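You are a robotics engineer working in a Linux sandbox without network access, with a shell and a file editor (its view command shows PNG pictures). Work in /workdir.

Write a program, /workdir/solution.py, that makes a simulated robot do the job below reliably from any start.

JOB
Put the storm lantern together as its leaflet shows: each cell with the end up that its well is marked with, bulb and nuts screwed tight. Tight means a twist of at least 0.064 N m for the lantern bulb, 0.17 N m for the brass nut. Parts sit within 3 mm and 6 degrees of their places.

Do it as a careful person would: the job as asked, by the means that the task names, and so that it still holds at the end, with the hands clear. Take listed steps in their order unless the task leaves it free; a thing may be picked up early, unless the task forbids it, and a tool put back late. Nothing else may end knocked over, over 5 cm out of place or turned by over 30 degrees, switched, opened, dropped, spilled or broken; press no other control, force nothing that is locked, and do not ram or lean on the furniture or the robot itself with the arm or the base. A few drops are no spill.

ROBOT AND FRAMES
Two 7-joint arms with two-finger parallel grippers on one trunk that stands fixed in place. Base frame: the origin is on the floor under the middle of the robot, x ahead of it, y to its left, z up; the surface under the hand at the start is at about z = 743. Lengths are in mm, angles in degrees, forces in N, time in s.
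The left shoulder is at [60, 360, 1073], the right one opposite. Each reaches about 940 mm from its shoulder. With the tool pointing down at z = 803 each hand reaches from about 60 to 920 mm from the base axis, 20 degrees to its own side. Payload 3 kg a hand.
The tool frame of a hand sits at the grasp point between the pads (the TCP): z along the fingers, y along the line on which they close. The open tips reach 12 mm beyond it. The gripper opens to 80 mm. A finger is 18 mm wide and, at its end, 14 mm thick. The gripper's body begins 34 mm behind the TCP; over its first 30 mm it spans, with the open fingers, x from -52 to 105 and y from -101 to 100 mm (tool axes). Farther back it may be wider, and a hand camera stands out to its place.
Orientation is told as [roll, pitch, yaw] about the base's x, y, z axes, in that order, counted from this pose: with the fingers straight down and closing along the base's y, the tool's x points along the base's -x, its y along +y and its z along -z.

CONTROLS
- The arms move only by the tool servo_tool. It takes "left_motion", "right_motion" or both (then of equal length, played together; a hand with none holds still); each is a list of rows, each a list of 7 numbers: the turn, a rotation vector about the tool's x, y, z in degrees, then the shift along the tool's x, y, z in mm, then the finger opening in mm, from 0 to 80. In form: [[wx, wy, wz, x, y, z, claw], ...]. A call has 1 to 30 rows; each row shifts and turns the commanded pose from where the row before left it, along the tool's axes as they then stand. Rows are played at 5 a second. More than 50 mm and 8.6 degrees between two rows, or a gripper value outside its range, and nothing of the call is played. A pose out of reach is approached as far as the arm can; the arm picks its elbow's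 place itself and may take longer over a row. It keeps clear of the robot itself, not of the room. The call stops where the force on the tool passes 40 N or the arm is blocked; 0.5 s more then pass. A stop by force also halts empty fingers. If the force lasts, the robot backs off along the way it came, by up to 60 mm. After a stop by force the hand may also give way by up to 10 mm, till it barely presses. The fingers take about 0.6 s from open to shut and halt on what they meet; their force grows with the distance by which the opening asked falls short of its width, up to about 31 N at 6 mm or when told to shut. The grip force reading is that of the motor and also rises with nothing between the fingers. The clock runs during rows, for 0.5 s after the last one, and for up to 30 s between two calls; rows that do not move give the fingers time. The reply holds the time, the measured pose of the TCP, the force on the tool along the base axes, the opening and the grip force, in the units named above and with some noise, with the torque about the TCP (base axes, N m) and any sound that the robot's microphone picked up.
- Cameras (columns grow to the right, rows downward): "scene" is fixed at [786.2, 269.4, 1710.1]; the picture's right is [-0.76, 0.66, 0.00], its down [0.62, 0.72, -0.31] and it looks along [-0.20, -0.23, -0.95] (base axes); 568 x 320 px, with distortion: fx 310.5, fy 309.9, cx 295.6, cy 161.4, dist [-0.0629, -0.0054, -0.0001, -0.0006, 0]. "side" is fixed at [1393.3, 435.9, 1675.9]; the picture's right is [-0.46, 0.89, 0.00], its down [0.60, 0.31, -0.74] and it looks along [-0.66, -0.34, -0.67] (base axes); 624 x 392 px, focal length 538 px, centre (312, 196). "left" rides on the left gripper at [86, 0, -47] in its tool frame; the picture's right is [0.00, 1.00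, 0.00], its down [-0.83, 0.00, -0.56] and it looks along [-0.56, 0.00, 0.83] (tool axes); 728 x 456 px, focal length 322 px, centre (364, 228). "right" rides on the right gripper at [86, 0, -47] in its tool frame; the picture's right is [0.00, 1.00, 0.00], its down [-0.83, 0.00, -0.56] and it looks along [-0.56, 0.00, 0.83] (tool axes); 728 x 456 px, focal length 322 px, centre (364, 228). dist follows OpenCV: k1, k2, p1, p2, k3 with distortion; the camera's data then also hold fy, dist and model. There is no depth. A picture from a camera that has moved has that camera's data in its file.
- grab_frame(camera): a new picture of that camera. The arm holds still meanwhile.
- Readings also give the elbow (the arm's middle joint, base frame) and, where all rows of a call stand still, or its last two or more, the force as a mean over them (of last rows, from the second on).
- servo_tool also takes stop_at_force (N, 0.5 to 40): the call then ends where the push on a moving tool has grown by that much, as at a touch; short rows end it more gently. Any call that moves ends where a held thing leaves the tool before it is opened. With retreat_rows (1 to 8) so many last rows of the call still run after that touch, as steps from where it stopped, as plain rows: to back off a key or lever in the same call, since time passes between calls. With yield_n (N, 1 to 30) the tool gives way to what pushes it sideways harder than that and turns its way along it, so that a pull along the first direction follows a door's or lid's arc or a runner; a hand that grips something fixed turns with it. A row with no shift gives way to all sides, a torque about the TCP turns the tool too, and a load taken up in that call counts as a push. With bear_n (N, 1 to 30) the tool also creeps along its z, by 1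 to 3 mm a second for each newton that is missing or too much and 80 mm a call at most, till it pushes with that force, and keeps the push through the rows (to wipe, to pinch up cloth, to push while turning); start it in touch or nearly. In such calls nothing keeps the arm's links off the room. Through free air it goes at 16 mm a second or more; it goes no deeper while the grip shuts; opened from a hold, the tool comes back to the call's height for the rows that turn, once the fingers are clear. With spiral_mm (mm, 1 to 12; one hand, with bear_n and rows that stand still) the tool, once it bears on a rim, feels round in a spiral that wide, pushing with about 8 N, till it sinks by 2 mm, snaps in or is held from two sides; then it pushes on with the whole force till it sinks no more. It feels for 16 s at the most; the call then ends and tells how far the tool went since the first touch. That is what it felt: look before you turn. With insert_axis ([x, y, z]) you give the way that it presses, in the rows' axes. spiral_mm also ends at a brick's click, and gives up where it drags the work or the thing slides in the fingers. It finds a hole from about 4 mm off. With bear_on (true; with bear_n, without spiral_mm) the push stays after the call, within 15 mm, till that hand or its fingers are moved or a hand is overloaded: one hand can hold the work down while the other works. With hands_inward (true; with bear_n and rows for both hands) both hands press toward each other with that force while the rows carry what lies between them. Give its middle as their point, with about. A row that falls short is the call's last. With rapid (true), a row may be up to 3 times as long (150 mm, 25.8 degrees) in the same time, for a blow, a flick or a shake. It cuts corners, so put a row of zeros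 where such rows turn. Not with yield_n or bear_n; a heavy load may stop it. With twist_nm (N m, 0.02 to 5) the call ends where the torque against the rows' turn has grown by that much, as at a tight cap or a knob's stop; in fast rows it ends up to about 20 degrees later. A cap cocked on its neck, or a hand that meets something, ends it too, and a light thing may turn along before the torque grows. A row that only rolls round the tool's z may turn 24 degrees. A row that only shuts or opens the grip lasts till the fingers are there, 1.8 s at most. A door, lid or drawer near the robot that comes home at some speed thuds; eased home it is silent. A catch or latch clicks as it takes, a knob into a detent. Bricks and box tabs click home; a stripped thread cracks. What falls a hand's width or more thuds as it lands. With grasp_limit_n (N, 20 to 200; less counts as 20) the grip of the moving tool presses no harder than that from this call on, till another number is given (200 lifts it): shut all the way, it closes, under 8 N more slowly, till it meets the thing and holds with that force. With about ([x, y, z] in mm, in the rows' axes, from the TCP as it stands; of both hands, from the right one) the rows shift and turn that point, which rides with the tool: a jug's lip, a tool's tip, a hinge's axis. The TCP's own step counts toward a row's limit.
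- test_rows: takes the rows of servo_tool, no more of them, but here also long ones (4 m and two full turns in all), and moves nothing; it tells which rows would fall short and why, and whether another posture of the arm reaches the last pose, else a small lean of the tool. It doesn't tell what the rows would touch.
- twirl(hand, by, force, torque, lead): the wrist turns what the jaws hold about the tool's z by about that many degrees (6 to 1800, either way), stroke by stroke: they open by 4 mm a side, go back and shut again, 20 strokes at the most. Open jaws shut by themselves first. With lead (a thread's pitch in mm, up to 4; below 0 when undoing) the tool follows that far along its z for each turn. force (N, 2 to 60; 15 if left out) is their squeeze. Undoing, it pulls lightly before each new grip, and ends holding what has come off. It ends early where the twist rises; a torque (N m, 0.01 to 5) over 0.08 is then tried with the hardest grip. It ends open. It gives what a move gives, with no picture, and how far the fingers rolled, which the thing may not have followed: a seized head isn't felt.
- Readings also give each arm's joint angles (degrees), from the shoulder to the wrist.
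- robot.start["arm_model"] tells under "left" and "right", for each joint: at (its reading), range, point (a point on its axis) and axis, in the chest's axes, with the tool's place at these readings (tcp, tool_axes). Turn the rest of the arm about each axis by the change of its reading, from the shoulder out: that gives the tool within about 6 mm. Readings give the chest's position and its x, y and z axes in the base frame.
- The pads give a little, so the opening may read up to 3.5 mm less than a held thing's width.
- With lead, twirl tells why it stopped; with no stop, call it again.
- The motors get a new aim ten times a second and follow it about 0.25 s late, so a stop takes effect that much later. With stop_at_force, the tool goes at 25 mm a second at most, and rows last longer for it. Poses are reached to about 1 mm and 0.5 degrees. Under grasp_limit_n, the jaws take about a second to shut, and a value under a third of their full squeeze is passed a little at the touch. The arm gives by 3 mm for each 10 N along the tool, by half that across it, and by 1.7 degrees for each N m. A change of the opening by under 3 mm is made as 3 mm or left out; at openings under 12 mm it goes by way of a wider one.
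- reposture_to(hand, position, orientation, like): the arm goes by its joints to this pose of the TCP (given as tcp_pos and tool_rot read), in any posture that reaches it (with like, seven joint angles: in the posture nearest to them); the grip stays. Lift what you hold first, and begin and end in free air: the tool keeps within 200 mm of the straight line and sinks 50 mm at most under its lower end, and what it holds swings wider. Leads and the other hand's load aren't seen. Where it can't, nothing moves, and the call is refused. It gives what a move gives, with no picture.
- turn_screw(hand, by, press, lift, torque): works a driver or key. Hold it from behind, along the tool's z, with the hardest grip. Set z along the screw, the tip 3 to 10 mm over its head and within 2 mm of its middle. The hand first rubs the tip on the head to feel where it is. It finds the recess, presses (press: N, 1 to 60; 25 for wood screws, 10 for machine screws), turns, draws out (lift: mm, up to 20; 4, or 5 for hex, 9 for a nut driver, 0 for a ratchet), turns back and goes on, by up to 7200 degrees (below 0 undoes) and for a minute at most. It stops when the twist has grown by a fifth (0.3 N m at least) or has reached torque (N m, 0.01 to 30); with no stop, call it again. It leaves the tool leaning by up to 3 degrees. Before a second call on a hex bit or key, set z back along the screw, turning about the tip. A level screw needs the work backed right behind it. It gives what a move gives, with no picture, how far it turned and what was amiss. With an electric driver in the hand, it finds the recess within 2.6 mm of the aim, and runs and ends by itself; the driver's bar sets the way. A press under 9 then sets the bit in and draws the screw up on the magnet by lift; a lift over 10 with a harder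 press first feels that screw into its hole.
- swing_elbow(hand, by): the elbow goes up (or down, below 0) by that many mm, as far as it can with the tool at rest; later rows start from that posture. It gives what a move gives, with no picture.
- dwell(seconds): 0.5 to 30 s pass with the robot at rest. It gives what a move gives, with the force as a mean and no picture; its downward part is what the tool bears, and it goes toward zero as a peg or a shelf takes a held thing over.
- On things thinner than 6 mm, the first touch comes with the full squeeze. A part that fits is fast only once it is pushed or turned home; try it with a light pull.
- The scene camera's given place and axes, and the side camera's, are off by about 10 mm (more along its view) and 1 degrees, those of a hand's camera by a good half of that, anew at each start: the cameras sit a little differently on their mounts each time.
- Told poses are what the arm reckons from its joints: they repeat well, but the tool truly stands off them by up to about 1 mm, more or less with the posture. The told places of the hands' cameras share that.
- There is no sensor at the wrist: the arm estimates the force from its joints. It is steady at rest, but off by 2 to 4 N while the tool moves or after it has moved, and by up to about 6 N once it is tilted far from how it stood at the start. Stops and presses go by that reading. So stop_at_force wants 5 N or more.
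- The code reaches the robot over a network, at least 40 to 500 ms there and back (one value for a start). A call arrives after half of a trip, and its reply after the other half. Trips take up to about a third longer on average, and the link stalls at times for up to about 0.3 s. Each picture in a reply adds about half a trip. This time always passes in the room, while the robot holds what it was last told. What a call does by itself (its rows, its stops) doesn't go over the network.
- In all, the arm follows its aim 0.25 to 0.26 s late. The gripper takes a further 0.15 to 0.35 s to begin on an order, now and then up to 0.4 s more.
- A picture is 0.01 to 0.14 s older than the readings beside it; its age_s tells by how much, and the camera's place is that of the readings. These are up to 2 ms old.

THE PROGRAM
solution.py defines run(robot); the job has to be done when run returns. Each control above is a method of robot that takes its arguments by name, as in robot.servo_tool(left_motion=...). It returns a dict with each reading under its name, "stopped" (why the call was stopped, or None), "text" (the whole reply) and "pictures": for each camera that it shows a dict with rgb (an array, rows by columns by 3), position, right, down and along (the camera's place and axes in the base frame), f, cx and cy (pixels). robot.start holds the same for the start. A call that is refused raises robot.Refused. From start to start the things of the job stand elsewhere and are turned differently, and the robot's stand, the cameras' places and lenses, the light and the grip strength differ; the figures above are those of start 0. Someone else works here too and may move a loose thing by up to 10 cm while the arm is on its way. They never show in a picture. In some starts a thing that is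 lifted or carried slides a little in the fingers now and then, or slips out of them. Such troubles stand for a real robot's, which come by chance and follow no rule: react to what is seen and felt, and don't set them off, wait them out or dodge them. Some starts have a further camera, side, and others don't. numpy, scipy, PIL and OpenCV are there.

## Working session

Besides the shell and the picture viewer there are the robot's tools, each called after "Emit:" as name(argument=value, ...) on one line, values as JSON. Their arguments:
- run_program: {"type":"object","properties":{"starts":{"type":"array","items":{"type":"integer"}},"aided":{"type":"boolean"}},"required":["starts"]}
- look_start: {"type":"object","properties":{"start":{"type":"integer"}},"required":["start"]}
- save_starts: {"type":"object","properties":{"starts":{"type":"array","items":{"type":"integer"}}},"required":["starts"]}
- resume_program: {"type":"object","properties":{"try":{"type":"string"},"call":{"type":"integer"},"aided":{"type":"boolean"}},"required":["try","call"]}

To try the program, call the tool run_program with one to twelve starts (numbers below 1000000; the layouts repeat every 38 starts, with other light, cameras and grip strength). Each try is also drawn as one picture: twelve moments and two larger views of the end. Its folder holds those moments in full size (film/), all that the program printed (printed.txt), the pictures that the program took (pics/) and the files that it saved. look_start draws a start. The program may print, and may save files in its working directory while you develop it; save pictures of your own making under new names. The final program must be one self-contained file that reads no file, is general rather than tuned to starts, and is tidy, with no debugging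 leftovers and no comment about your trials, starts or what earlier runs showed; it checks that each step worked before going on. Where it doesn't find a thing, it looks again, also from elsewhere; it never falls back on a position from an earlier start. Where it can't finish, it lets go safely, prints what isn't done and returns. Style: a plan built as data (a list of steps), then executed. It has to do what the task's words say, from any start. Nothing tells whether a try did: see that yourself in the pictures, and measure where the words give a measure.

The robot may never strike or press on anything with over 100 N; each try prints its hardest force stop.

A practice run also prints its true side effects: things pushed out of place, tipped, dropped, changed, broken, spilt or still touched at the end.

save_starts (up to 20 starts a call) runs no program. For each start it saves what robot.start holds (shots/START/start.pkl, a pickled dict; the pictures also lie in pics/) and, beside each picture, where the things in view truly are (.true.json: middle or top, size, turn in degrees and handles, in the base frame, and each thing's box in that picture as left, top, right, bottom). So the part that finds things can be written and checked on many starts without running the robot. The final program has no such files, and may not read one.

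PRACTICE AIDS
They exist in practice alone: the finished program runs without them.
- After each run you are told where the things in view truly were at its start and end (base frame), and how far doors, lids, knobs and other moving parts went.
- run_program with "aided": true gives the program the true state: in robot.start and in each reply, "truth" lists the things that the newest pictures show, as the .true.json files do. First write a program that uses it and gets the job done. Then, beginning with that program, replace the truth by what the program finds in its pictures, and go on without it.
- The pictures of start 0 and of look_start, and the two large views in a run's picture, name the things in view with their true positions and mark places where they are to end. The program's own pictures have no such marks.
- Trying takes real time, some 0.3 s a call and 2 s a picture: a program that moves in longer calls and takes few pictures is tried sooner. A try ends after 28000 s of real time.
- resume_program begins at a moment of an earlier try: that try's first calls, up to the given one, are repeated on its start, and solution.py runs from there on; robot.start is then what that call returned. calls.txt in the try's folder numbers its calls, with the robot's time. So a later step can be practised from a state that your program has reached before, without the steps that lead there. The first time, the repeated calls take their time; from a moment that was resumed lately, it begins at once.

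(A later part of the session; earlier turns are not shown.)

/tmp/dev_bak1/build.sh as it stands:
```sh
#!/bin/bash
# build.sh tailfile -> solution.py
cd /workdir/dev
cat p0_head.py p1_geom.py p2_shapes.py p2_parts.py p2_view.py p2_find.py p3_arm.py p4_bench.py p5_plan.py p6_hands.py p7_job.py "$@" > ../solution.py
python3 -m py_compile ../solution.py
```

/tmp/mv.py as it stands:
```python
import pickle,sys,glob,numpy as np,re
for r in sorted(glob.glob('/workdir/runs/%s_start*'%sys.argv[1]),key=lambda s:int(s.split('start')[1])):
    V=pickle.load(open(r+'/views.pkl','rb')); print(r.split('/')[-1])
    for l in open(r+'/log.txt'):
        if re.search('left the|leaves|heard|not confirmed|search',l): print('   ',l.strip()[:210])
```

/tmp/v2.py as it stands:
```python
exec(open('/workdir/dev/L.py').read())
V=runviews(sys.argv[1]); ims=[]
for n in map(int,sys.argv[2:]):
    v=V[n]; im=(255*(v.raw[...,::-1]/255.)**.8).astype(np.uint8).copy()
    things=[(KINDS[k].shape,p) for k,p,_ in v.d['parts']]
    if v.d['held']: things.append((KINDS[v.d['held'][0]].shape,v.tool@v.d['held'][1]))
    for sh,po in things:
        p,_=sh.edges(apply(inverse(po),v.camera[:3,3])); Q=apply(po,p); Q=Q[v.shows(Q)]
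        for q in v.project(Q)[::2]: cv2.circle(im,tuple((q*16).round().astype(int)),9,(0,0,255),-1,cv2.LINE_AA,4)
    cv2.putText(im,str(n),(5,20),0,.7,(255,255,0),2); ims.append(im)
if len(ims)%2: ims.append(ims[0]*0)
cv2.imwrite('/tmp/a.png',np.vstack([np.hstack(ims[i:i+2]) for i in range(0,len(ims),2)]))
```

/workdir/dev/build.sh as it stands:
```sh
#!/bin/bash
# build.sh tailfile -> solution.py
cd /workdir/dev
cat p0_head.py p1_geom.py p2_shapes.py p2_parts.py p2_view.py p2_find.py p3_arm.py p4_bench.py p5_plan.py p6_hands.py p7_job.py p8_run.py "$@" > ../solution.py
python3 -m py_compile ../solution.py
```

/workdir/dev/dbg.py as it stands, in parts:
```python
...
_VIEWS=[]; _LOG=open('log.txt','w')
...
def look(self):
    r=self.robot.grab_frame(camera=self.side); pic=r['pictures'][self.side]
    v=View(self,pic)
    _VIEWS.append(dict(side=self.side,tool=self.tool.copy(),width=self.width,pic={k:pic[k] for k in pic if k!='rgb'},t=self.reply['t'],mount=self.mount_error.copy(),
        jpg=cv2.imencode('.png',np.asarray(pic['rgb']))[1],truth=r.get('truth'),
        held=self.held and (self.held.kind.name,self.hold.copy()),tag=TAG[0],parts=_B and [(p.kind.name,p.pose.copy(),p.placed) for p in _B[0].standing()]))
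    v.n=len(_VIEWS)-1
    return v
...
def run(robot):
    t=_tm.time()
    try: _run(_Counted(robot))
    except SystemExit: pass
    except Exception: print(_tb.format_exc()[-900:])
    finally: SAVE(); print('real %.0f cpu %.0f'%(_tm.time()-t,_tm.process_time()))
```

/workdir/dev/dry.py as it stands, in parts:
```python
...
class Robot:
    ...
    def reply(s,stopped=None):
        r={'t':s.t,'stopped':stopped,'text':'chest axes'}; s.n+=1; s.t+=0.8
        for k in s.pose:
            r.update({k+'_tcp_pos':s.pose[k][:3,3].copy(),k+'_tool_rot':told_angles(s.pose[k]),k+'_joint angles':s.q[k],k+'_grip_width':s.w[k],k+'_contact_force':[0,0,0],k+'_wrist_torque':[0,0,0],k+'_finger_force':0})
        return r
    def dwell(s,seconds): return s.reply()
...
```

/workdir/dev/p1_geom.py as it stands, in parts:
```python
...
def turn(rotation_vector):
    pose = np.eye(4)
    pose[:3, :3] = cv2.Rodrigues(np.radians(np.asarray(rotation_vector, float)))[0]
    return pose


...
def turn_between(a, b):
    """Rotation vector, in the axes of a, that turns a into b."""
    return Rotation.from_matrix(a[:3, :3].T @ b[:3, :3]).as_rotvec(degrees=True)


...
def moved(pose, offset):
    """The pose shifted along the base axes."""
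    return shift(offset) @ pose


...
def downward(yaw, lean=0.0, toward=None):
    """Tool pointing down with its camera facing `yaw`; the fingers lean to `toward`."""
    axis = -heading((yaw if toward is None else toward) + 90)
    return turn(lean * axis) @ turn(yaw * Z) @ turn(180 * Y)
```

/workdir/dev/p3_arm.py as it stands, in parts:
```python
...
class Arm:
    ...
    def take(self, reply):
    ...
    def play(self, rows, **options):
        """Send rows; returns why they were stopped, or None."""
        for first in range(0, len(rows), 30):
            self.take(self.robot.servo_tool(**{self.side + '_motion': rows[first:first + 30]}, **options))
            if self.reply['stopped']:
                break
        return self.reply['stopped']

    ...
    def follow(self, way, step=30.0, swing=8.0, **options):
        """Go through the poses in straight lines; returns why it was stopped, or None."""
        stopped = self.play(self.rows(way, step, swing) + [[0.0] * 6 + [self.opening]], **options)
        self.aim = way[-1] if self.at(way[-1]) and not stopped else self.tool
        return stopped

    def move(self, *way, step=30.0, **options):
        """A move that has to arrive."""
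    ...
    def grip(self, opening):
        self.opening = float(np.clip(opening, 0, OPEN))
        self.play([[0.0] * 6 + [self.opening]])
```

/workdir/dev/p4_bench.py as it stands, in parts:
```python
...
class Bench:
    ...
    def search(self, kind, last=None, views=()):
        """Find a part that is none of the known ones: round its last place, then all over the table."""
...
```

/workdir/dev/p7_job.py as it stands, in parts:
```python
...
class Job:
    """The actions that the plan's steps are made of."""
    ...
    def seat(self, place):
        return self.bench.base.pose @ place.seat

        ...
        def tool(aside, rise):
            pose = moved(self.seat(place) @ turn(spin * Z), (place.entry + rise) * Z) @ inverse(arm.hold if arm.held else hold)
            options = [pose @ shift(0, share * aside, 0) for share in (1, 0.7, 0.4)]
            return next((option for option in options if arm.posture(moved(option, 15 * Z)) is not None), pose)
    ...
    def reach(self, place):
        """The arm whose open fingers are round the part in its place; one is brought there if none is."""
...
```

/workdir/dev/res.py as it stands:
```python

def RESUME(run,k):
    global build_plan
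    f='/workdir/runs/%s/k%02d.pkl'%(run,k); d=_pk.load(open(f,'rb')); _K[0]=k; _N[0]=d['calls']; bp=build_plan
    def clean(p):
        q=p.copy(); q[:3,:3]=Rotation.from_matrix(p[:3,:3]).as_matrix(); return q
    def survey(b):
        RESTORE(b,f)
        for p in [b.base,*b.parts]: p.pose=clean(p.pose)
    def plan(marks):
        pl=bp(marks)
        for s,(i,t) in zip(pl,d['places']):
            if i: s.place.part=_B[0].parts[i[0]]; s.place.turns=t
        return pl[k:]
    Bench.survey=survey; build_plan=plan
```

Emit:
resume_program(try="034_start1", call=767, aided=true)

```text
start 1: the program ran to its end; ended at 1492 s after 206 calls; force stops 0; side effects: none; picture: runs/035_start1/film.png
truly, at the start (base frame, mm): lantern base middle [532.0, -87.0, 829.0], turned 92.0 degrees; lantern cell middle [818.0, 155.0, 774.0], turned 92.0 degrees; lantern cell middle [715.0, 118.0, 774.0], turned -175.0 degrees; lantern cell middle [741.0, 65.0, 774.0], turned -166.0 degrees; lantern cell middle [551.0, 87.0, 774.0], turned 150.0 degrees; battery lid middle [702.0, -57.0, 765.0], turned -155.0 degrees; reflector cone middle [479.0, 29.0, 751.0], turned -166.0 degrees; lantern globe middle [294.0, 105.0, 781.0], turned 111.0 degrees; lantern hood middle [349.0, -99.0, 770.0], turned 27.0 degrees; lantern bulb middle [379.0, 52.0, 758.0], turned 134.0 degrees; brass nut middle [641.0, 127.0, 751.0], turned -113.0 degrees; brass nut middle [642.0, 78.0, 751.0], turned -119.0 degrees; storm lantern leaflet middle [490.0, -384.0, 873.0], turned 178.0 degrees; large tier middle [907.0, 97.0, 756.0], turned 180.0 degrees; largest tier middle [915.0, -123.0, 756.0], turned 180.0 degrees
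truly, at the end (base frame, mm): lantern base middle [532.0, -87.0, 829.0], turned 92.0 degrees; lantern cell middle [509.0, -110.0, 780.0], turned -15.0 degrees; lantern cell middle [555.0, -109.0, 780.0], turned -27.0 degrees; lantern cell middle [555.0, -63.0, 780.0], turned 24.0 degrees; lantern cell middle [508.0, -65.0, 780.0], turned -144.0 degrees; battery lid middle [532.0, -87.0, 813.0], turned -87.0 degrees; reflector cone middle [532.0, -87.0, 825.0], turned -127.0 degrees; lantern globe middle [532.0, -88.0, 855.0], turned 52.0 degrees; lantern hood middle [532.0, -87.0, 914.0], turned 92.0 degrees; lantern bulb middle [532.0, -87.0, 850.0], turned 137.0 degrees; brass nut middle [529.0, -25.0, 906.0], turned 180.0 degrees; brass nut middle [534.0, -149.0, 906.0], turned -151.0 degrees; storm lantern leaflet middle [490.0, -384.0, 873.0], turned 178.0 degrees; large tier middle [907.0, 97.0, 756.0], turned 180.0 degrees; largest tier middle [915.0, -123.0, 756.0], turned 180.0 degrees
-0.7 -1.2 -1.3] 23.9 [92, -89, -151]
16 0.00 [0.05, 0.04, 0.09] [ 0.2 -0.2 -0.8] 23.9 [92, -95, -151]
24 -0.07 [-0.04, -0.05, -0.05] [ 2.3 -1.7 -0.9] 23.6 [92, -95, -151]
32 0.11 [0.16, 0.16, 0.16] [-0.2  0.3 -1. ] 23.2 [92, -101, -151]
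40 -0.10 [-0.06, -0.05, -0.05] [-0.4 -0.9 -1.2] 23.2 [92, -109, -151]
48 0.01 [0.06, 0.08, 0.09] [-0.3 -0.3 -1.4] 23.2 [92, -116, -151]
56 -0.10 [-0.05, -0.07, 0.02] [-0.2 -0.5 -1.1] 23.2 [92, -124, -151]
64 -0.16 [-0.09, -0.14, -0.09] [-0.7  0.1 -0.1] 23.2 [92, -131, -151]
72 -0.08 [-0.06, 0.01, -0.04] [-0.3  0.4 -0.7] 23.2 [92, -139, -151]
80 0.01 [0.14, 0.19, 0.14] [-0.8 -0.3 -1.4] 23.6 [92, -147, -151]
88 -0.12 [0.01, -0.06, -0.02] [-1.1  0.8 -1.5] 23.6 [92, -154, -151]
96 -0.07 [-0.01, 0.04, 0.03] [0.1 0.2 0.6] 23.6 [92, -162, -151]
104 -0.25 [-0.17, -0.18, -0.18] [-0.6  0.   0.2] 23.6 [92, -169, -151]
open [-0.07, -0.06, -0.06, -0.07] [92, -169, -151]
open [0.11, 0.11, 0.11, 0.11]
shut [0.05, 0.11, 0.09, 0.12] [-1.  -0.5 -0.2] 23.9 [92, -169, -151]
8 -0.01 [-0.01, -0.07, 0.05] [-2.3 -1.7  0.3] 23.6 [92, -169, -151]
16 -0.16 [-0.02, 0.05, 0.02] [ 0.8  3.2 -0.9] 23.6 [92, -171, -151]
24 -0.11 [-0.03, -0.02, -0.01] [ 1.8  1.2 -1.1] 23.6 [92, -177, -151]
32 -0.10 [-0.05, 0.01, -0.04] [ 2.1 -1.9 -0.9] 23.9 [92, -177, -151]
40 -0.07 [-0.03, -0.04, -0.0] [ 3.2  1.2 -0.9] 23.6 [92, -177, -151]
48 -0.11 [-0.08, -0.06, -0.04] [ 2.9  1.9 -0.8] 23.2 [92, -177, -151]
56 0.01 [0.05, 0.04, 0.07] [-2.3  1.4 -0.5] 23.6 [92, -178, -151]
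64 -0.02 [-0.07, 0.01, 0.08] [-0.4 -1.7 -1. ] 23.9 [92, -179, -151]
72 -0.03 [-0.02, 0.02, 0.09] [-0.5  0.5  0.3] 23.6 [92, -179, -151]
80 0.21 [0.21, 0.26, 0.31] [ 0.3 -0.4 -0.7] 23.2 [92, -179, -151]
88 -0.11 [0.04, 0.11, 0.11] [-0.6  0.  -0.7] 23.6 [92, -180, -151]
96 -0.07 [0.15, -0.05, 0.02] [-0.4 -0.5 -0.8] 23.9 [92, 180, -151]
104 -0.03 [0.05, 0.16, 0.11] [-3.5  0.6 -1.8] 23.6 [92, 180, -151]
open [0.05, 0.05, 0.05, 0.05] [92, 180, -151]
Traceback (most recent call last):
  File "solution.py", line 2041, in run
    try: _run(_Counted(robot))
         ~~~~^^^^^^^^^^^^^^^^^
  File "solution.py", line 1976, in run
    step.done = attempt(robot, step.title, partial(step.action, job, step.place), partial(job.recover, step.place))
                ~~~~~~~^^^^^^^^^^^^^^^^^^^^^^^^^^^^^^^^^^^^^^^^^^^^^^^^^^^^^^^^^^^^^^^^^^^^^^^^^^^^^^^^^^^^^^^^^^^^
  File "solution.py", line 1961, in attempt
    action()
    ~~~~~~^^
  File "solution.py", line 2077, in exp
    raise SystemError
SystemError

real 572 cpu 4
```

```bash
cd /workdir/dev; head -12 ../runs/035_start1/printed.txt | cut -c1-400; cat > t9.py <<'E'
def tq(a,n=1):
    out=[]
    for _ in range(n): a.take(a.robot.dwell(seconds=.5)); out.append(round(float(a.torque@a.tool[:3,2]),2))
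    return out
def yaws(a):
    a.look(); return [int(t['yaw']) for t in _VIEWS[-1]['truth'] if t['name'] in('brass nut','lantern base')]
def exp(job,place):
    arm=job.reach(place); thread, seat = place.thread, job.seat(place)
    across = seat @ downward(180 if seat[:3, 0] @ arm.tool[:3, 0] > 0 else 0)
    start = moved(across @ turn(-thread.stroke / 2 * Z), (place.unscrewed + thread.grip) * Z)
    def go(by,tw,sw,shut):
        arm.grip(32); arm.move(arm.aim @ turn(turn_between(arm.aim, start)[2] * Z), start); a=arm.torque@arm.tool[:3,2]
        if shut: arm.grip(0)
        st=arm.follow([start@turn(by*Z)],swing=sw,twist_nm=tw)
        return '%.2f:%.0f%s(%.2f>%.2f)'%(tw,turn_between(start,arm.tool)[2],'*' if st else '',a,arm.torque@arm.tool[:3,2])
    print('free',[go(60,tw,1.5,0) for tw in (.03,.03,.06,.06,.09,.09,.12,.12,.15,.15,.18,.18)])
    print('free fast',[go(100,tw,8,0) for tw in (.06,.06,.12,.12,.18,.18,.24)])
    print('run',[(go(110,.7,1.5,1),yaws(arm)) for _ in range(2)])
    print('slip',[go(60,tw,1.5,1) for tw in (.2,.2,.25,.25,.3,.3,.35,.35,.4,.4,.5,.5)],yaws(arm))
    print('slip fast',[go(100,tw,8,1) for tw in (.3,.3,.4,.4,.5,.5,.6,.6)],yaws(arm))
    arm.grip(32); arm.move(arm.aim @ turn(turn_between(arm.aim, start)[2] * Z), start); top=moved(start,3*Z); arm.move(top); arm.grip(0); print(arm.force,arm.reply[arm.side+'_finger_force'])
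    for f in (8,12,16,20,24,28,32):
        arm.grip(32); arm.move(top); arm.grip(0)
        st=arm.follow([moved(top,-11*Z)],step=1.5,stop_at_force=f); print(f,bool(st),round(arm.tool[2,3]-top[2,3],1),arm.force)
    arm.grip(32)
    raise SystemExit
Job.tighten=exp
RESUME('034_start1',18)
E
sed -i 's/except Exception: print(_tb.format_exc()\[-900:\])/except SystemExit: pass\n    except Exception: print(_tb.format_exc()[-900:])/' dbg.py; ./build.sh dbg.py res.py t9.py
```

```text
open [0.04, 0.04, 0.04, 0.04, 0.04, 0.04, 0.04, 0.04, 0.04, 0.04]
['right_contact_force: [-0.2, -0.3, -1.9]', 'right_mean force: [-0.19, -0.35, -1.75]', 'right_wrist_torque: [-0.18, 0.07, -0.04]', 'right_finger_force: 0.1'] ['right_tcp_pos', 'right_tool_rot', 'right_contact_force', 'right_mean force', 'right_wrist_torque', 'right_grip_width', 'right_finger_force', 'right_joint angles', 'right_elbow']
long [np.float64(0.04), np.float64(0.04), np.float64(0.05), np.float64(0.04)]
free [-0.04, -0.05, -0.04, -0.04]
free [-0.0, -0.0, -0.0, -0.0]
free [-0.11, -0.11, -0.12, -0.11]
open [0.03, 0.03, 0.04, 0.04]
shut [-0.01, 0.0, 0.0, 0.03] [ 0.4  0.  -0.8] 23.9 [92, -82, -151]
8 -0.00 [0.05, 0.08, 0.12] [-0.7 -1.2 -1.3] 23.9 [92, -89, -151]
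16 0.00 [0.05, 0.04, 0.09] [ 0.2 -0.2 -0.8] 23.9 [92, -95, -151]
24 -0.07 [-0.04, -0.05, -0.05] [ 2.3 -1.7 -0.9] 23.6 [92, -95, -151]
32 0.11 [0.16, 0.16, 0.16] [-0.2  0.3 -1. ] 23.2 [92, -101, -151]
```

Emit:
resume_program(try="034_start1", call=767, aided=true)

```text
start 1: the program ran to its end; ended at 1599 s after 212 calls; force stops 0; side effects: none; picture: runs/036_start1/film.png
truly, at the start (base frame, mm): lantern base middle [532.0, -87.0, 829.0], turned 92.0 degrees; lantern cell middle [818.0, 155.0, 774.0], turned 92.0 degrees; lantern cell middle [715.0, 118.0, 774.0], turned -175.0 degrees; lantern cell middle [741.0, 65.0, 774.0], turned -166.0 degrees; lantern cell middle [551.0, 87.0, 774.0], turned 150.0 degrees; battery lid middle [702.0, -57.0, 765.0], turned -155.0 degrees; reflector cone middle [479.0, 29.0, 751.0], turned -166.0 degrees; lantern globe middle [294.0, 105.0, 781.0], turned 111.0 degrees; lantern hood middle [349.0, -99.0, 770.0], turned 27.0 degrees; lantern bulb middle [379.0, 52.0, 758.0], turned 134.0 degrees; brass nut middle [641.0, 127.0, 751.0], turned -113.0 degrees; brass nut middle [642.0, 78.0, 751.0], turned -119.0 degrees; storm lantern leaflet middle [490.0, -384.0, 873.0], turned 178.0 degrees; large tier middle [907.0, 97.0, 756.0], turned 180.0 degrees; largest tier middle [915.0, -123.0, 756.0], turned 180.0 degrees
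truly, at the end (base frame, mm): lantern base middle [530.0, -85.0, 829.0], turned 93.0 degrees; battery lid middle [530.0, -86.0, 813.0], turned -87.0 degrees; reflector cone middle [530.0, -87.0, 825.0], turned -126.0 degrees; lantern globe middle [530.0, -86.0, 855.0], turned 53.0 degrees; lantern hood middle [531.0, -86.0, 914.0], turned 93.0 degrees; lantern bulb middle [530.0, -86.0, 850.0], turned 137.0 degrees; brass nut middle [527.0, -24.0, 906.0], turned 170.0 degrees; brass nut middle [533.0, -147.0, 906.0], turned -150.0 degrees; storm lantern leaflet middle [490.0, -384.0, 873.0], turned 178.0 degrees; large tier middle [907.0, 97.0, 756.0], turned 180.0 degrees; largest tier middle [915.0, -123.0, 756.0], turned 180.0 degrees
truly, parts that move: spinner crank turns from 0 (shut) to 360 (open) degrees: 0 at the start, 0 to 0 on the way, 0 at the end
free ['0.03:3*(0.15>-0.13)', '0.03:40*(-0.03>0.06)', '0.06:5*(0.08>0.11)', '0.06:7*(0.04>0.12)', '0.09:7*(0.17>0.20)', '0.09:60(-0.07>0.14)', '0.12:6*(0.19>0.00)', '0.12:3*(0.16>0.06)', '0.15:29*(0.08>0.05)', '0.15:14*(0.10>-0.07)', '0.18:60(-0.07>0.03)', '0.18:60(0.02>0.09)']
free fast ['0.06:12*(0.09>-0.02)', '0.06:100*(-0.06>-0.14)', '0.12:100(-0.03>0.05)', '0.12:9*(0.23>-0.08)', '0.18:62*(0.13>0.02)', '0.18:100(-0.17>0.17)', '0.24:100(0.09>0.06)']
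run [('0.70:110(-0.07>-0.03)', [92, -174, -151]), ('0.70:110(0.03>-0.10)', [92, 180, -151])]
slip ['0.20:1*(0.09>0.09)', '0.20:0*(0.05>0.05)', '0.25:2*(0.09>0.15)', '0.25:59(0.01>-0.00)', '0.30:2*(0.12>0.18)', '0.30:26*(0.09>0.09)', '0.35:59(0.02>-0.13)', '0.35:31*(0.05>0.17)', '0.40:60(0.01>-0.15)', '0.40:4*(0.15>0.04)', '0.50:60(0.14>-0.12)', '0.50:60(0.05>-0.04)'] [92, 172, -151]
slip fast ['0.30:5*(0.21>0.09)', '0.30:5*(0.13>-0.03)', '0.40:10*(0.18>0.26)', '0.40:19*(0.23>0.20)', '0.50:100(0.15>0.11)', '0.50:100(0.17>-0.12)', '0.60:100(0.16>-0.12)', '0.60:100(0.33>-0.11)'] [92, 168, -152]
[ 1.7  4.3 -0.4] 30.3
8 True 0.1 [ 1.1  2.9 -0.8]
12 True 0.1 [ 0.1  0.  -0.8]
16 True -0.4 [-0.2  2.6 -1. ]
20 True -3.1 [-0.8 -1.  -0.2]
24 False -2.9 [-3.9 -1.4 17.9]
28 False -3.0 [-3.3 -1.8 16.9]
32 False -2.5 [-2.7 -1.8 16.9]
real 624 cpu 2
```

```bash
cd /workdir/dev; cat > t9.py <<'E'
def yaws(a):
    a.look(); return [int(t['yaw']) for t in _VIEWS[-1]['truth'] if t['name'] in('brass nut','lantern base')]
def exp(job,place):
    arm=job.reach(place); thread, seat = place.thread, job.seat(place)
    across = seat @ downward(180 if seat[:3, 0] @ arm.tool[:3, 0] > 0 else 0)
    def go(h,by,tw,sw):
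        start = moved(across @ turn(-by / 2 * Z), (.5+h) * Z)
        arm.grip(32); arm.move(arm.aim @ turn(turn_between(arm.aim, start)[2] * Z), start); arm.grip(0); a=arm.torque@arm.tool[:3,2]; w=arm.width
        st=arm.follow([start@turn(by*Z)],swing=sw,twist_nm=tw)
        return '%.0f%s(%.2f>%.2f w%.1f)%s'%(turn_between(start,arm.tool)[2],'*' if st else '',a,arm.torque@arm.tool[:3,2],w,yaws(arm)[:2])
    print(21,[go(21,110,.9,2) for _ in range(3)])
    print(18,[go(18,64,.9,2) for _ in range(3)])
    print(15,[go(15,44,.9,2) for _ in range(3)])
    print('15 fast',[go(15,44,.9,8) for _ in range(2)])
    print('15 slow',[go(15,44,.9,.7) for _ in range(2)])
    print('15 thr',[go(15,44,t,2) for t in (.3,.4,.5,.6)])
    arm.grip(32); arm.move(moved(across,22*Z)); arm.grip(0); z=arm.tool[2,3]; print(arm.force)
    for k in range(5):
        arm.play([[0.]*6+[0.]]*3,bear_n=30); print(round(arm.tool[2,3]-z,1),arm.force,arm.reply['stopped'])
        if arm.tool[2,3]-z<-6: break
    arm.grip(32)
    raise SystemExit
Job.tighten=exp
RESUME('034_start1',18)
E
./build.sh dbg.py res.py t9.py
```

```text
(no output)
```

Emit:
resume_program(try="034_start1", call=767, aided=true)

```text
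start 1: the program ran to its end; ended at 1436 s after 110 calls; force stops 0; side effects: none; picture: runs/037_start1/film.png
truly, at the start (base frame, mm): lantern base middle [532.0, -87.0, 829.0], turned 92.0 degrees; lantern cell middle [818.0, 155.0, 774.0], turned 92.0 degrees; lantern cell middle [715.0, 118.0, 774.0], turned -175.0 degrees; lantern cell middle [741.0, 65.0, 774.0], turned -166.0 degrees; lantern cell middle [551.0, 87.0, 774.0], turned 150.0 degrees; battery lid middle [702.0, -57.0, 765.0], turned -155.0 degrees; reflector cone middle [479.0, 29.0, 751.0], turned -166.0 degrees; lantern globe middle [294.0, 105.0, 781.0], turned 111.0 degrees; lantern hood middle [349.0, -99.0, 770.0], turned 27.0 degrees; lantern bulb middle [379.0, 52.0, 758.0], turned 134.0 degrees; brass nut middle [641.0, 127.0, 751.0], turned -113.0 degrees; brass nut middle [642.0, 78.0, 751.0], turned -119.0 degrees; storm lantern leaflet middle [490.0, -384.0, 873.0], turned 178.0 degrees; large tier middle [907.0, 97.0, 756.0], turned 180.0 degrees; largest tier middle [915.0, -123.0, 756.0], turned 180.0 degrees
truly, at the end (base frame, mm): lantern base middle [531.0, -86.0, 829.0], turned 92.0 degrees; battery lid middle [531.0, -86.0, 813.0], turned -88.0 degrees; reflector cone middle [532.0, -86.0, 825.0], turned -127.0 degrees; lantern globe middle [531.0, -86.0, 855.0], turned 52.0 degrees; lantern hood middle [532.0, -86.0, 914.0], turned 92.0 degrees; lantern bulb middle [531.0, -86.0, 850.0], turned 137.0 degrees; brass nut middle [529.0, -24.0, 906.0], turned 164.0 degrees; brass nut middle [533.0, -148.0, 906.0], turned -151.0 degrees; storm lantern leaflet middle [490.0, -384.0, 873.0], turned 178.0 degrees; large tier middle [907.0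, 97.0, 756.0], turned 180.0 degrees; largest tier middle [915.0, -123.0, 756.0], turned 180.0 degrees
truly, parts that move: spinner crank turns from 0 (shut) to 360 (open) degrees: 0 at the start, 0 to 0 on the way, 0 at the end
21 ['110(-0.04>-0.21 w23.6)[92, -174]', '110(-0.05>-0.23 w23.9)[92, 176]', '110(-0.10>-0.12 w23.9)[92, 174]']
18 ['64(-0.05>-0.06 w23.9)[92, 173]', '64(-0.01>-0.05 w23.6)[92, 172]', '64(0.04>-0.24 w23.6)[92, 171]']
15 ['44(-0.11>0.03 w24.3)[92, 171]', '44(0.01>0.15 w24.3)[92, 170]', '44(0.07>-0.10 w23.9)[92, 170]']
15 fast ['44(-0.07>0.17 w24.3)[92, 170]', '44(-0.04>0.30 w23.9)[92, 167]']
15 slow ['44(-0.08>-0.01 w23.9)[92, 166]', '44(-0.09>-0.09 w23.9)[92, 165]']
15 thr ['0*(0.05>-0.05 w23.9)[93, 165]', '43(-0.06>0.19 w23.9)[92, 164]', '27*(0.11>0.01 w23.9)[92, 164]', '43(-0.14>-0.07 w23.9)[92, 164]']
[-3.  -0.2  1.5]
-0.6 [-10.1  -4.6  27.6] None
-0.6 [-9.9 -5.1 29. ] None
-0.7 [-9.8 -4.5 29.2] None
-0.7 [-10.5  -5.1  30.8] None
-0.7 [-10.3  -4.8  29.1] None
real 369 cpu 2
```

```bash
cd /workdir/runs; for s in 1 3 12 14 15 16 17 19 20 21 22 25; do echo "$s: $(awk '/STEP put on the globe/{f=1} f' 034_start$s/log.txt | python3 -c "
import sys,re
for l in sys.stdin:
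    if 'STEP' in l: print('|',end=' ')
    m=re.search(r'down (\S+) (None|stopped in row \d+ \(\w+ hand\):?\s*\w*) +(\S+) \[',l)
    if m: print('d%s%s'%(m[3],'*' if m[2]!='None' else ''),end=' ')
    m=re.search(r'run on (\S+)',l)
    if m: print('r'+m[1],end=' ')
    m=re.search(r'inspect \D+ (\S+) (\S+) ',l)
    if m: print('i(%s %s)'%(m[1],m[2]),end=' ')
")"; done; python3 /tmp/mv.py 034 | cut -c1-130; grep -h "lantern \[" 034_start*/log.txt | awk '{print $(NF-1)}' | sort -n | awk '{a[NR]=$1} END{print a[1],a[5],a[int(NR*.05)],a[int(NR/2)],NR}'
```

```text
1: | d9.29 d4.09 d-0.22* i(0.78 0.8) | d15.14 d3.94 d0.44* i(0.84 0.05) | d11.34 r5.84 | i(0.71 -0.2) | d10.93 r6.63 | i(0.59 -0.41) | i(0.66 0.28) | i(0.72 0.25) 
3: | d10.16 d3.56 d-0.34* i(0.81 1.16) | d15.65 d3.65 d0.75* i(0.84 0.29) | d14.63* r5.53 | i(0.7 0.7) | d11.25 r5.74 | i(0.71 2.13) i(0.65 -0.43) | i(0.73 0.49) | i(0.67 -0.22) 
12: | d10.12 d3.62 d-0.08 i(0.77 0.66) | d14.98 d3.59 d1.09* i(0.8 0.1) | d10.33 r5.73 | i(0.66 -0.7) | d15.38* r5.79 | i(0.67 0.25) | i(0.61 0.26) | i(0.73 -0.02) 
14: | d10.69 d3.69 d0.79* i(0.81 1.0) | d15.25 d3.75 d0.65* i(0.79 0.08) | d9.84 r5.44 | i(0.75 0.65) | d14.97* r5.77 | i(0.71 -0.52) | i(0.67 -0.35) | i(0.71 -0.84) 
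15: | d10.25 d3.75 d0.74* i(0.57 -1.21) | d14.71 d4.11 d0.91* i(0.75 -0.12) | d11.41 r5.31 | i(0.62 -0.5) | d10.51 r5.91 | i(0.68 -0.25) | i(0.71 -0.01) | i(0.66 -0.31) 
16: | d10.03 d3.53 d-0.57 i(0.79 0.95) | d15.05 d3.75 d0.85* i(0.84 0.19) | d10.62 r5.12 | i(0.58 -0.92) | d10.25 r5.37 | i(0.75 -0.53) | i(0.67 -0.15) | i(0.78 0.41) 
17: | d10.47 d3.77 d1.07* i(0.72 1.44) | d15.15 d4.35 d1.05* i(0.68 0.26) | d10.57 r4.97 | i(0.62 -0.1) | d10.65 r5.85 | i(0.71 -0.1) | i(0.63 0.12) | i(0.66 -0.36) 
19: | d10.08 d3.88 d-0.33 i(0.58 -1.11) | d15.24 d3.64 d0.74 i(0.79 0.02) | d15.29* r9.49 r5.69 | i(0.69 0.92) | d10.17 r5.37 | i(0.72 -0.76) | i(0.54 -0.56) | i(0.74 -0.76) 
20: | d10.31 d4.01 d1.01* i(0.82 1.0) | d14.15 d4.35 d0.85* i(0.85 -0.06) | d14.86* r6.37 | i(0.65 -0.27) | d10.18 r5.68 | i(0.66 -0.96) | i(0.72 -0.5) | i(0.68 -0.68) 
21: | d9.97 d4.17 d1.07* i(0.62 -0.9) | d15.55 d2.95 d0.66 i(0.82 0.03) | d14.82* r8.42 r5.43 | i(0.71 0.59) | d10.5 r5.6 | i(0.64 -0.28) | i(0.69 0.07) | i(0.74 -0.41) 
22: | d10.31 d3.91 d0.41* i(0.84 0.86) | d14.9 d3.9 d0.4 i(0.85 0.01) | d15.96* r16.07 r15.97 r14.66 d15.27* r12.27 r5.07 | i(0.71 0.84) | d15.56* r8.76 r5.86 | i(0.67 0.81) | i(0.68 0.03) | i(0.73 0.42) 
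25: | d10.72 d3.22 d0.61* i(0.62 -0.35) | d15.55 d3.65 d1.05* i(0.82 -0.09) | d15.63* r14.33 r10.52 r4.62 | i(0.68 -0.46) | d11.16 r5.66 | i(0.74 -0.01) | i(0.64 0.48) | i(0.77 0.24) i(0.8 0.4) i(0.7 0.16) 
034_start1
    764 #100 not confirmed hood [348.4 -99.8 743.7|t0.2 y26.6] [348.4 -101.9 743.6|t0.2 y26.6] 0.01
    775 #103 search hood 230 [406.1 -43.0 741.9|t0.2 y25.4] 0.77 3
034_start3
    332 #48 CALL 186 servo_tool stopped in row 4 (left hand): the held thing left the tool; the commanded pose is now the measured
    334 #48 TROUBLE the left arm stopped in row 4 (left hand): the held thing left the tool; the commanded pose is now the measure
    346 #51 search cell 230 [784.4 86.5 742.8|t0.4 y0.0] 0.89 3
034_start12
    446 #58 CALL 249 servo_tool stopped in row 4 (right hand): the held thing left the tool; the commanded pose is now the measure
    447 #58 TROUBLE the right arm stopped in row 4 (right hand): the held thing left the tool; the commanded pose is now the measu
    457 #61 search battery lid 230 [731.5 -101.9 742.4|t0.2 y82.0] 0.78 3
    792 #98 CALL 449 reposture_to stopped (right hand): the held thing left the tool; the commanded pose is now the measured one [
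    794 #98 TROUBLE the right arm stopped (right hand): the held thing left the tool; the commanded pose is now the measured one @
    803 #101 search globe 230 [457.7 -2.1 741.4|t0.1 y-0.0] 0.65 3
034_start14
034_start15
    498 #65 not confirmed reflector cone [621.9 147.0 743.5|t0.0 y0.0] [622.2 146.8 743.6|t0.0 y-0.0] 0.09
    508 #68 search reflector cone 230 [587.1 100.9 743.2|t0.1 y0.0] 0.81 3
034_start16
034_start17
    120 #23 CALL 60 servo_tool stopped in row 4 (right hand): the held thing left the tool; the commanded pose is now the measured
    122 #23 TROUBLE the right arm stopped in row 4 (right hand): the held thing left the tool; the commanded pose is now the measu
    133 #26 search cell 230 [642.0 0.8 743.9|t0.5 y-0.0] 0.8 3
    423 #55 CALL 217 servo_tool stopped in row 4 (right hand): the held thing left the tool; the commanded pose is now the measure
    424 #55 TROUBLE the right arm stopped in row 4 (right hand): the held thing left the tool; the commanded pose is now the measu
    436 #58 search cell 230 [825.4 -22.0 743.6|t0.5 y-0.0] 0.73 3
    916 #105 not confirmed globe [340.0 77.6 742.8|t0.1 y0.0] [340.6 77.4 741.9|t0.1 y0.0] 0.28
    931 #108 search globe 230 [217.7 -134.5 773.7|t90.3 y180.0] 0.39 3
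    952 #111 not confirmed globe [217.6 -135.8 774.0|t90.8 y-180.0] [217.4 -137.1 773.7|t90.9 y-180.0] 0.11
    964 #114 search globe 230 [340.5 77.2 742.2|t0.0 y-0.0] 0.39 3
034_start19
034_start20
034_start21
034_start22
    330 #46 not confirmed cell [820.4 42.4 744.3|t0.3 y0.0] [820.7 42.3 744.3|t0.7 y-0.0] 0.0
    340 #49 search cell 230 [755.5 50.2 742.2|t0.5 y0.0] 0.85 3
034_start25
    779 #90 CALL 430 servo_tool stopped in row 6 (right hand): the held thing left the tool; the commanded pose is now the measure
    781 #90 TROUBLE the right arm stopped in row 6 (right hand): the held thing left the tool; the commanded pose is now the measu
    789 #93 search globe 230 [505.7 -21.3 742.5|t0.1 y0.0] 0.68 3
0.45 0.46 0.53 0.69 663
```

```bash
cd /workdir/dev; awk '$1>=895 && $1<=1010' ../runs/034_start17/log.txt | grep -v "went\|lantern \[" | cut -c1-140; grep -h "survey" ../runs/034_start17/log.txt | head -1 | cut -c1-400; grep -h "pick look globe" ../runs/034_start*/log.txt | awk '{print $NF}' | tr '\n' ' '; python3 /tmp/v2.py 034_start17 104 105 109 111
```

```text
899 #103 inspect bulb 0.88 2.13 0.94
899 #103 STEP put on the globe k12 call 479
899 #103 route globe right [341.0 77.2 743.2|t0.2 y0.0] 4.36 58.5 False False
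910 #104 pick look globe [340.0 77.6 742.8|t0.1 y0.0] 0.36
916 #105 not confirmed globe [340.0 77.6 742.8|t0.1 y0.0] [340.6 77.4 741.9|t0.1 y0.0] 0.28
916 #105 pick look globe [340.0 77.6 742.8|t0.1 y0.0] 0.28
931 #108 search globe 230 [217.7 -134.5 773.7|t90.3 y180.0] 0.39 3
942 #110 verify globe [217.6 -135.8 774.0|t90.8 y-180.0] 0.48 2
942 #110 route globe left [217.6 -135.8 774.0|t90.8 y-180.0] 42.64 58.5 True False
952 #111 not confirmed globe [217.6 -135.8 774.0|t90.8 y-180.0] [217.4 -137.1 773.7|t90.9 y-180.0] 0.11
952 #111 pick look globe [217.6 -135.8 774.0|t90.8 y-180.0] 0.11
964 #114 search globe 230 [340.5 77.2 742.2|t0.0 y-0.0] 0.39 3
973 #116 verify globe [341.3 76.8 742.6|t0.1 y-0.0] 0.49 2
973 #116 route globe right [341.3 76.8 742.6|t0.1 y-0.0] 4.36 58.5 False False
982 #117 pick look globe [340.7 77.1 742.3|t0.0 y0.0] 0.36
988 #118 pick look globe [340.5 77.4 742.8|t0.3 y0.0] 0.35
994 #118 closed globe 57.6 22.6 [ 1.  -0.9 -1.2]
995 #119 regard globe [-0.4   0.51 -0.39] [ 0.51 -0.11  0.08] 0.3
1005 #121 regard globe [ 1.    0.18 -0.47] [-0.05  0.28  0.01] 0.64
1009 #122 regard globe [ 0.07  0.01 -0.02] [-0.16  0.11  0.01] 0.56
80 #19 survey [586.3 -163.1 743.0|t0.1 y158.2] [(' lid', 0.69, 3), ('hood', 0.73, 3), ('lobe', 0.51, 1), ('cell', 0.82, 3), ('cell', 0.82, 2), ('cell', 0.81, 3), ('cell', 0.79, 3), ('bulb', 0.74, 3), ('cone', 0.7, 3), (' nut', 0.85, 3), (' nut', 0.81, 3), ('tand', 0.82, 3)]
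0.56 0.5 0.62 0.52 0.6 0.64 0.6 0.56 0.39 0.43 0.62 0.57 0.36 0.28 0.11 0.36 0.35 0.54 0.5 0.59 0.59 0.61 0.54 0.64 0.62 0.65 0.59 0.61 0.58 0.61 0.52 
```

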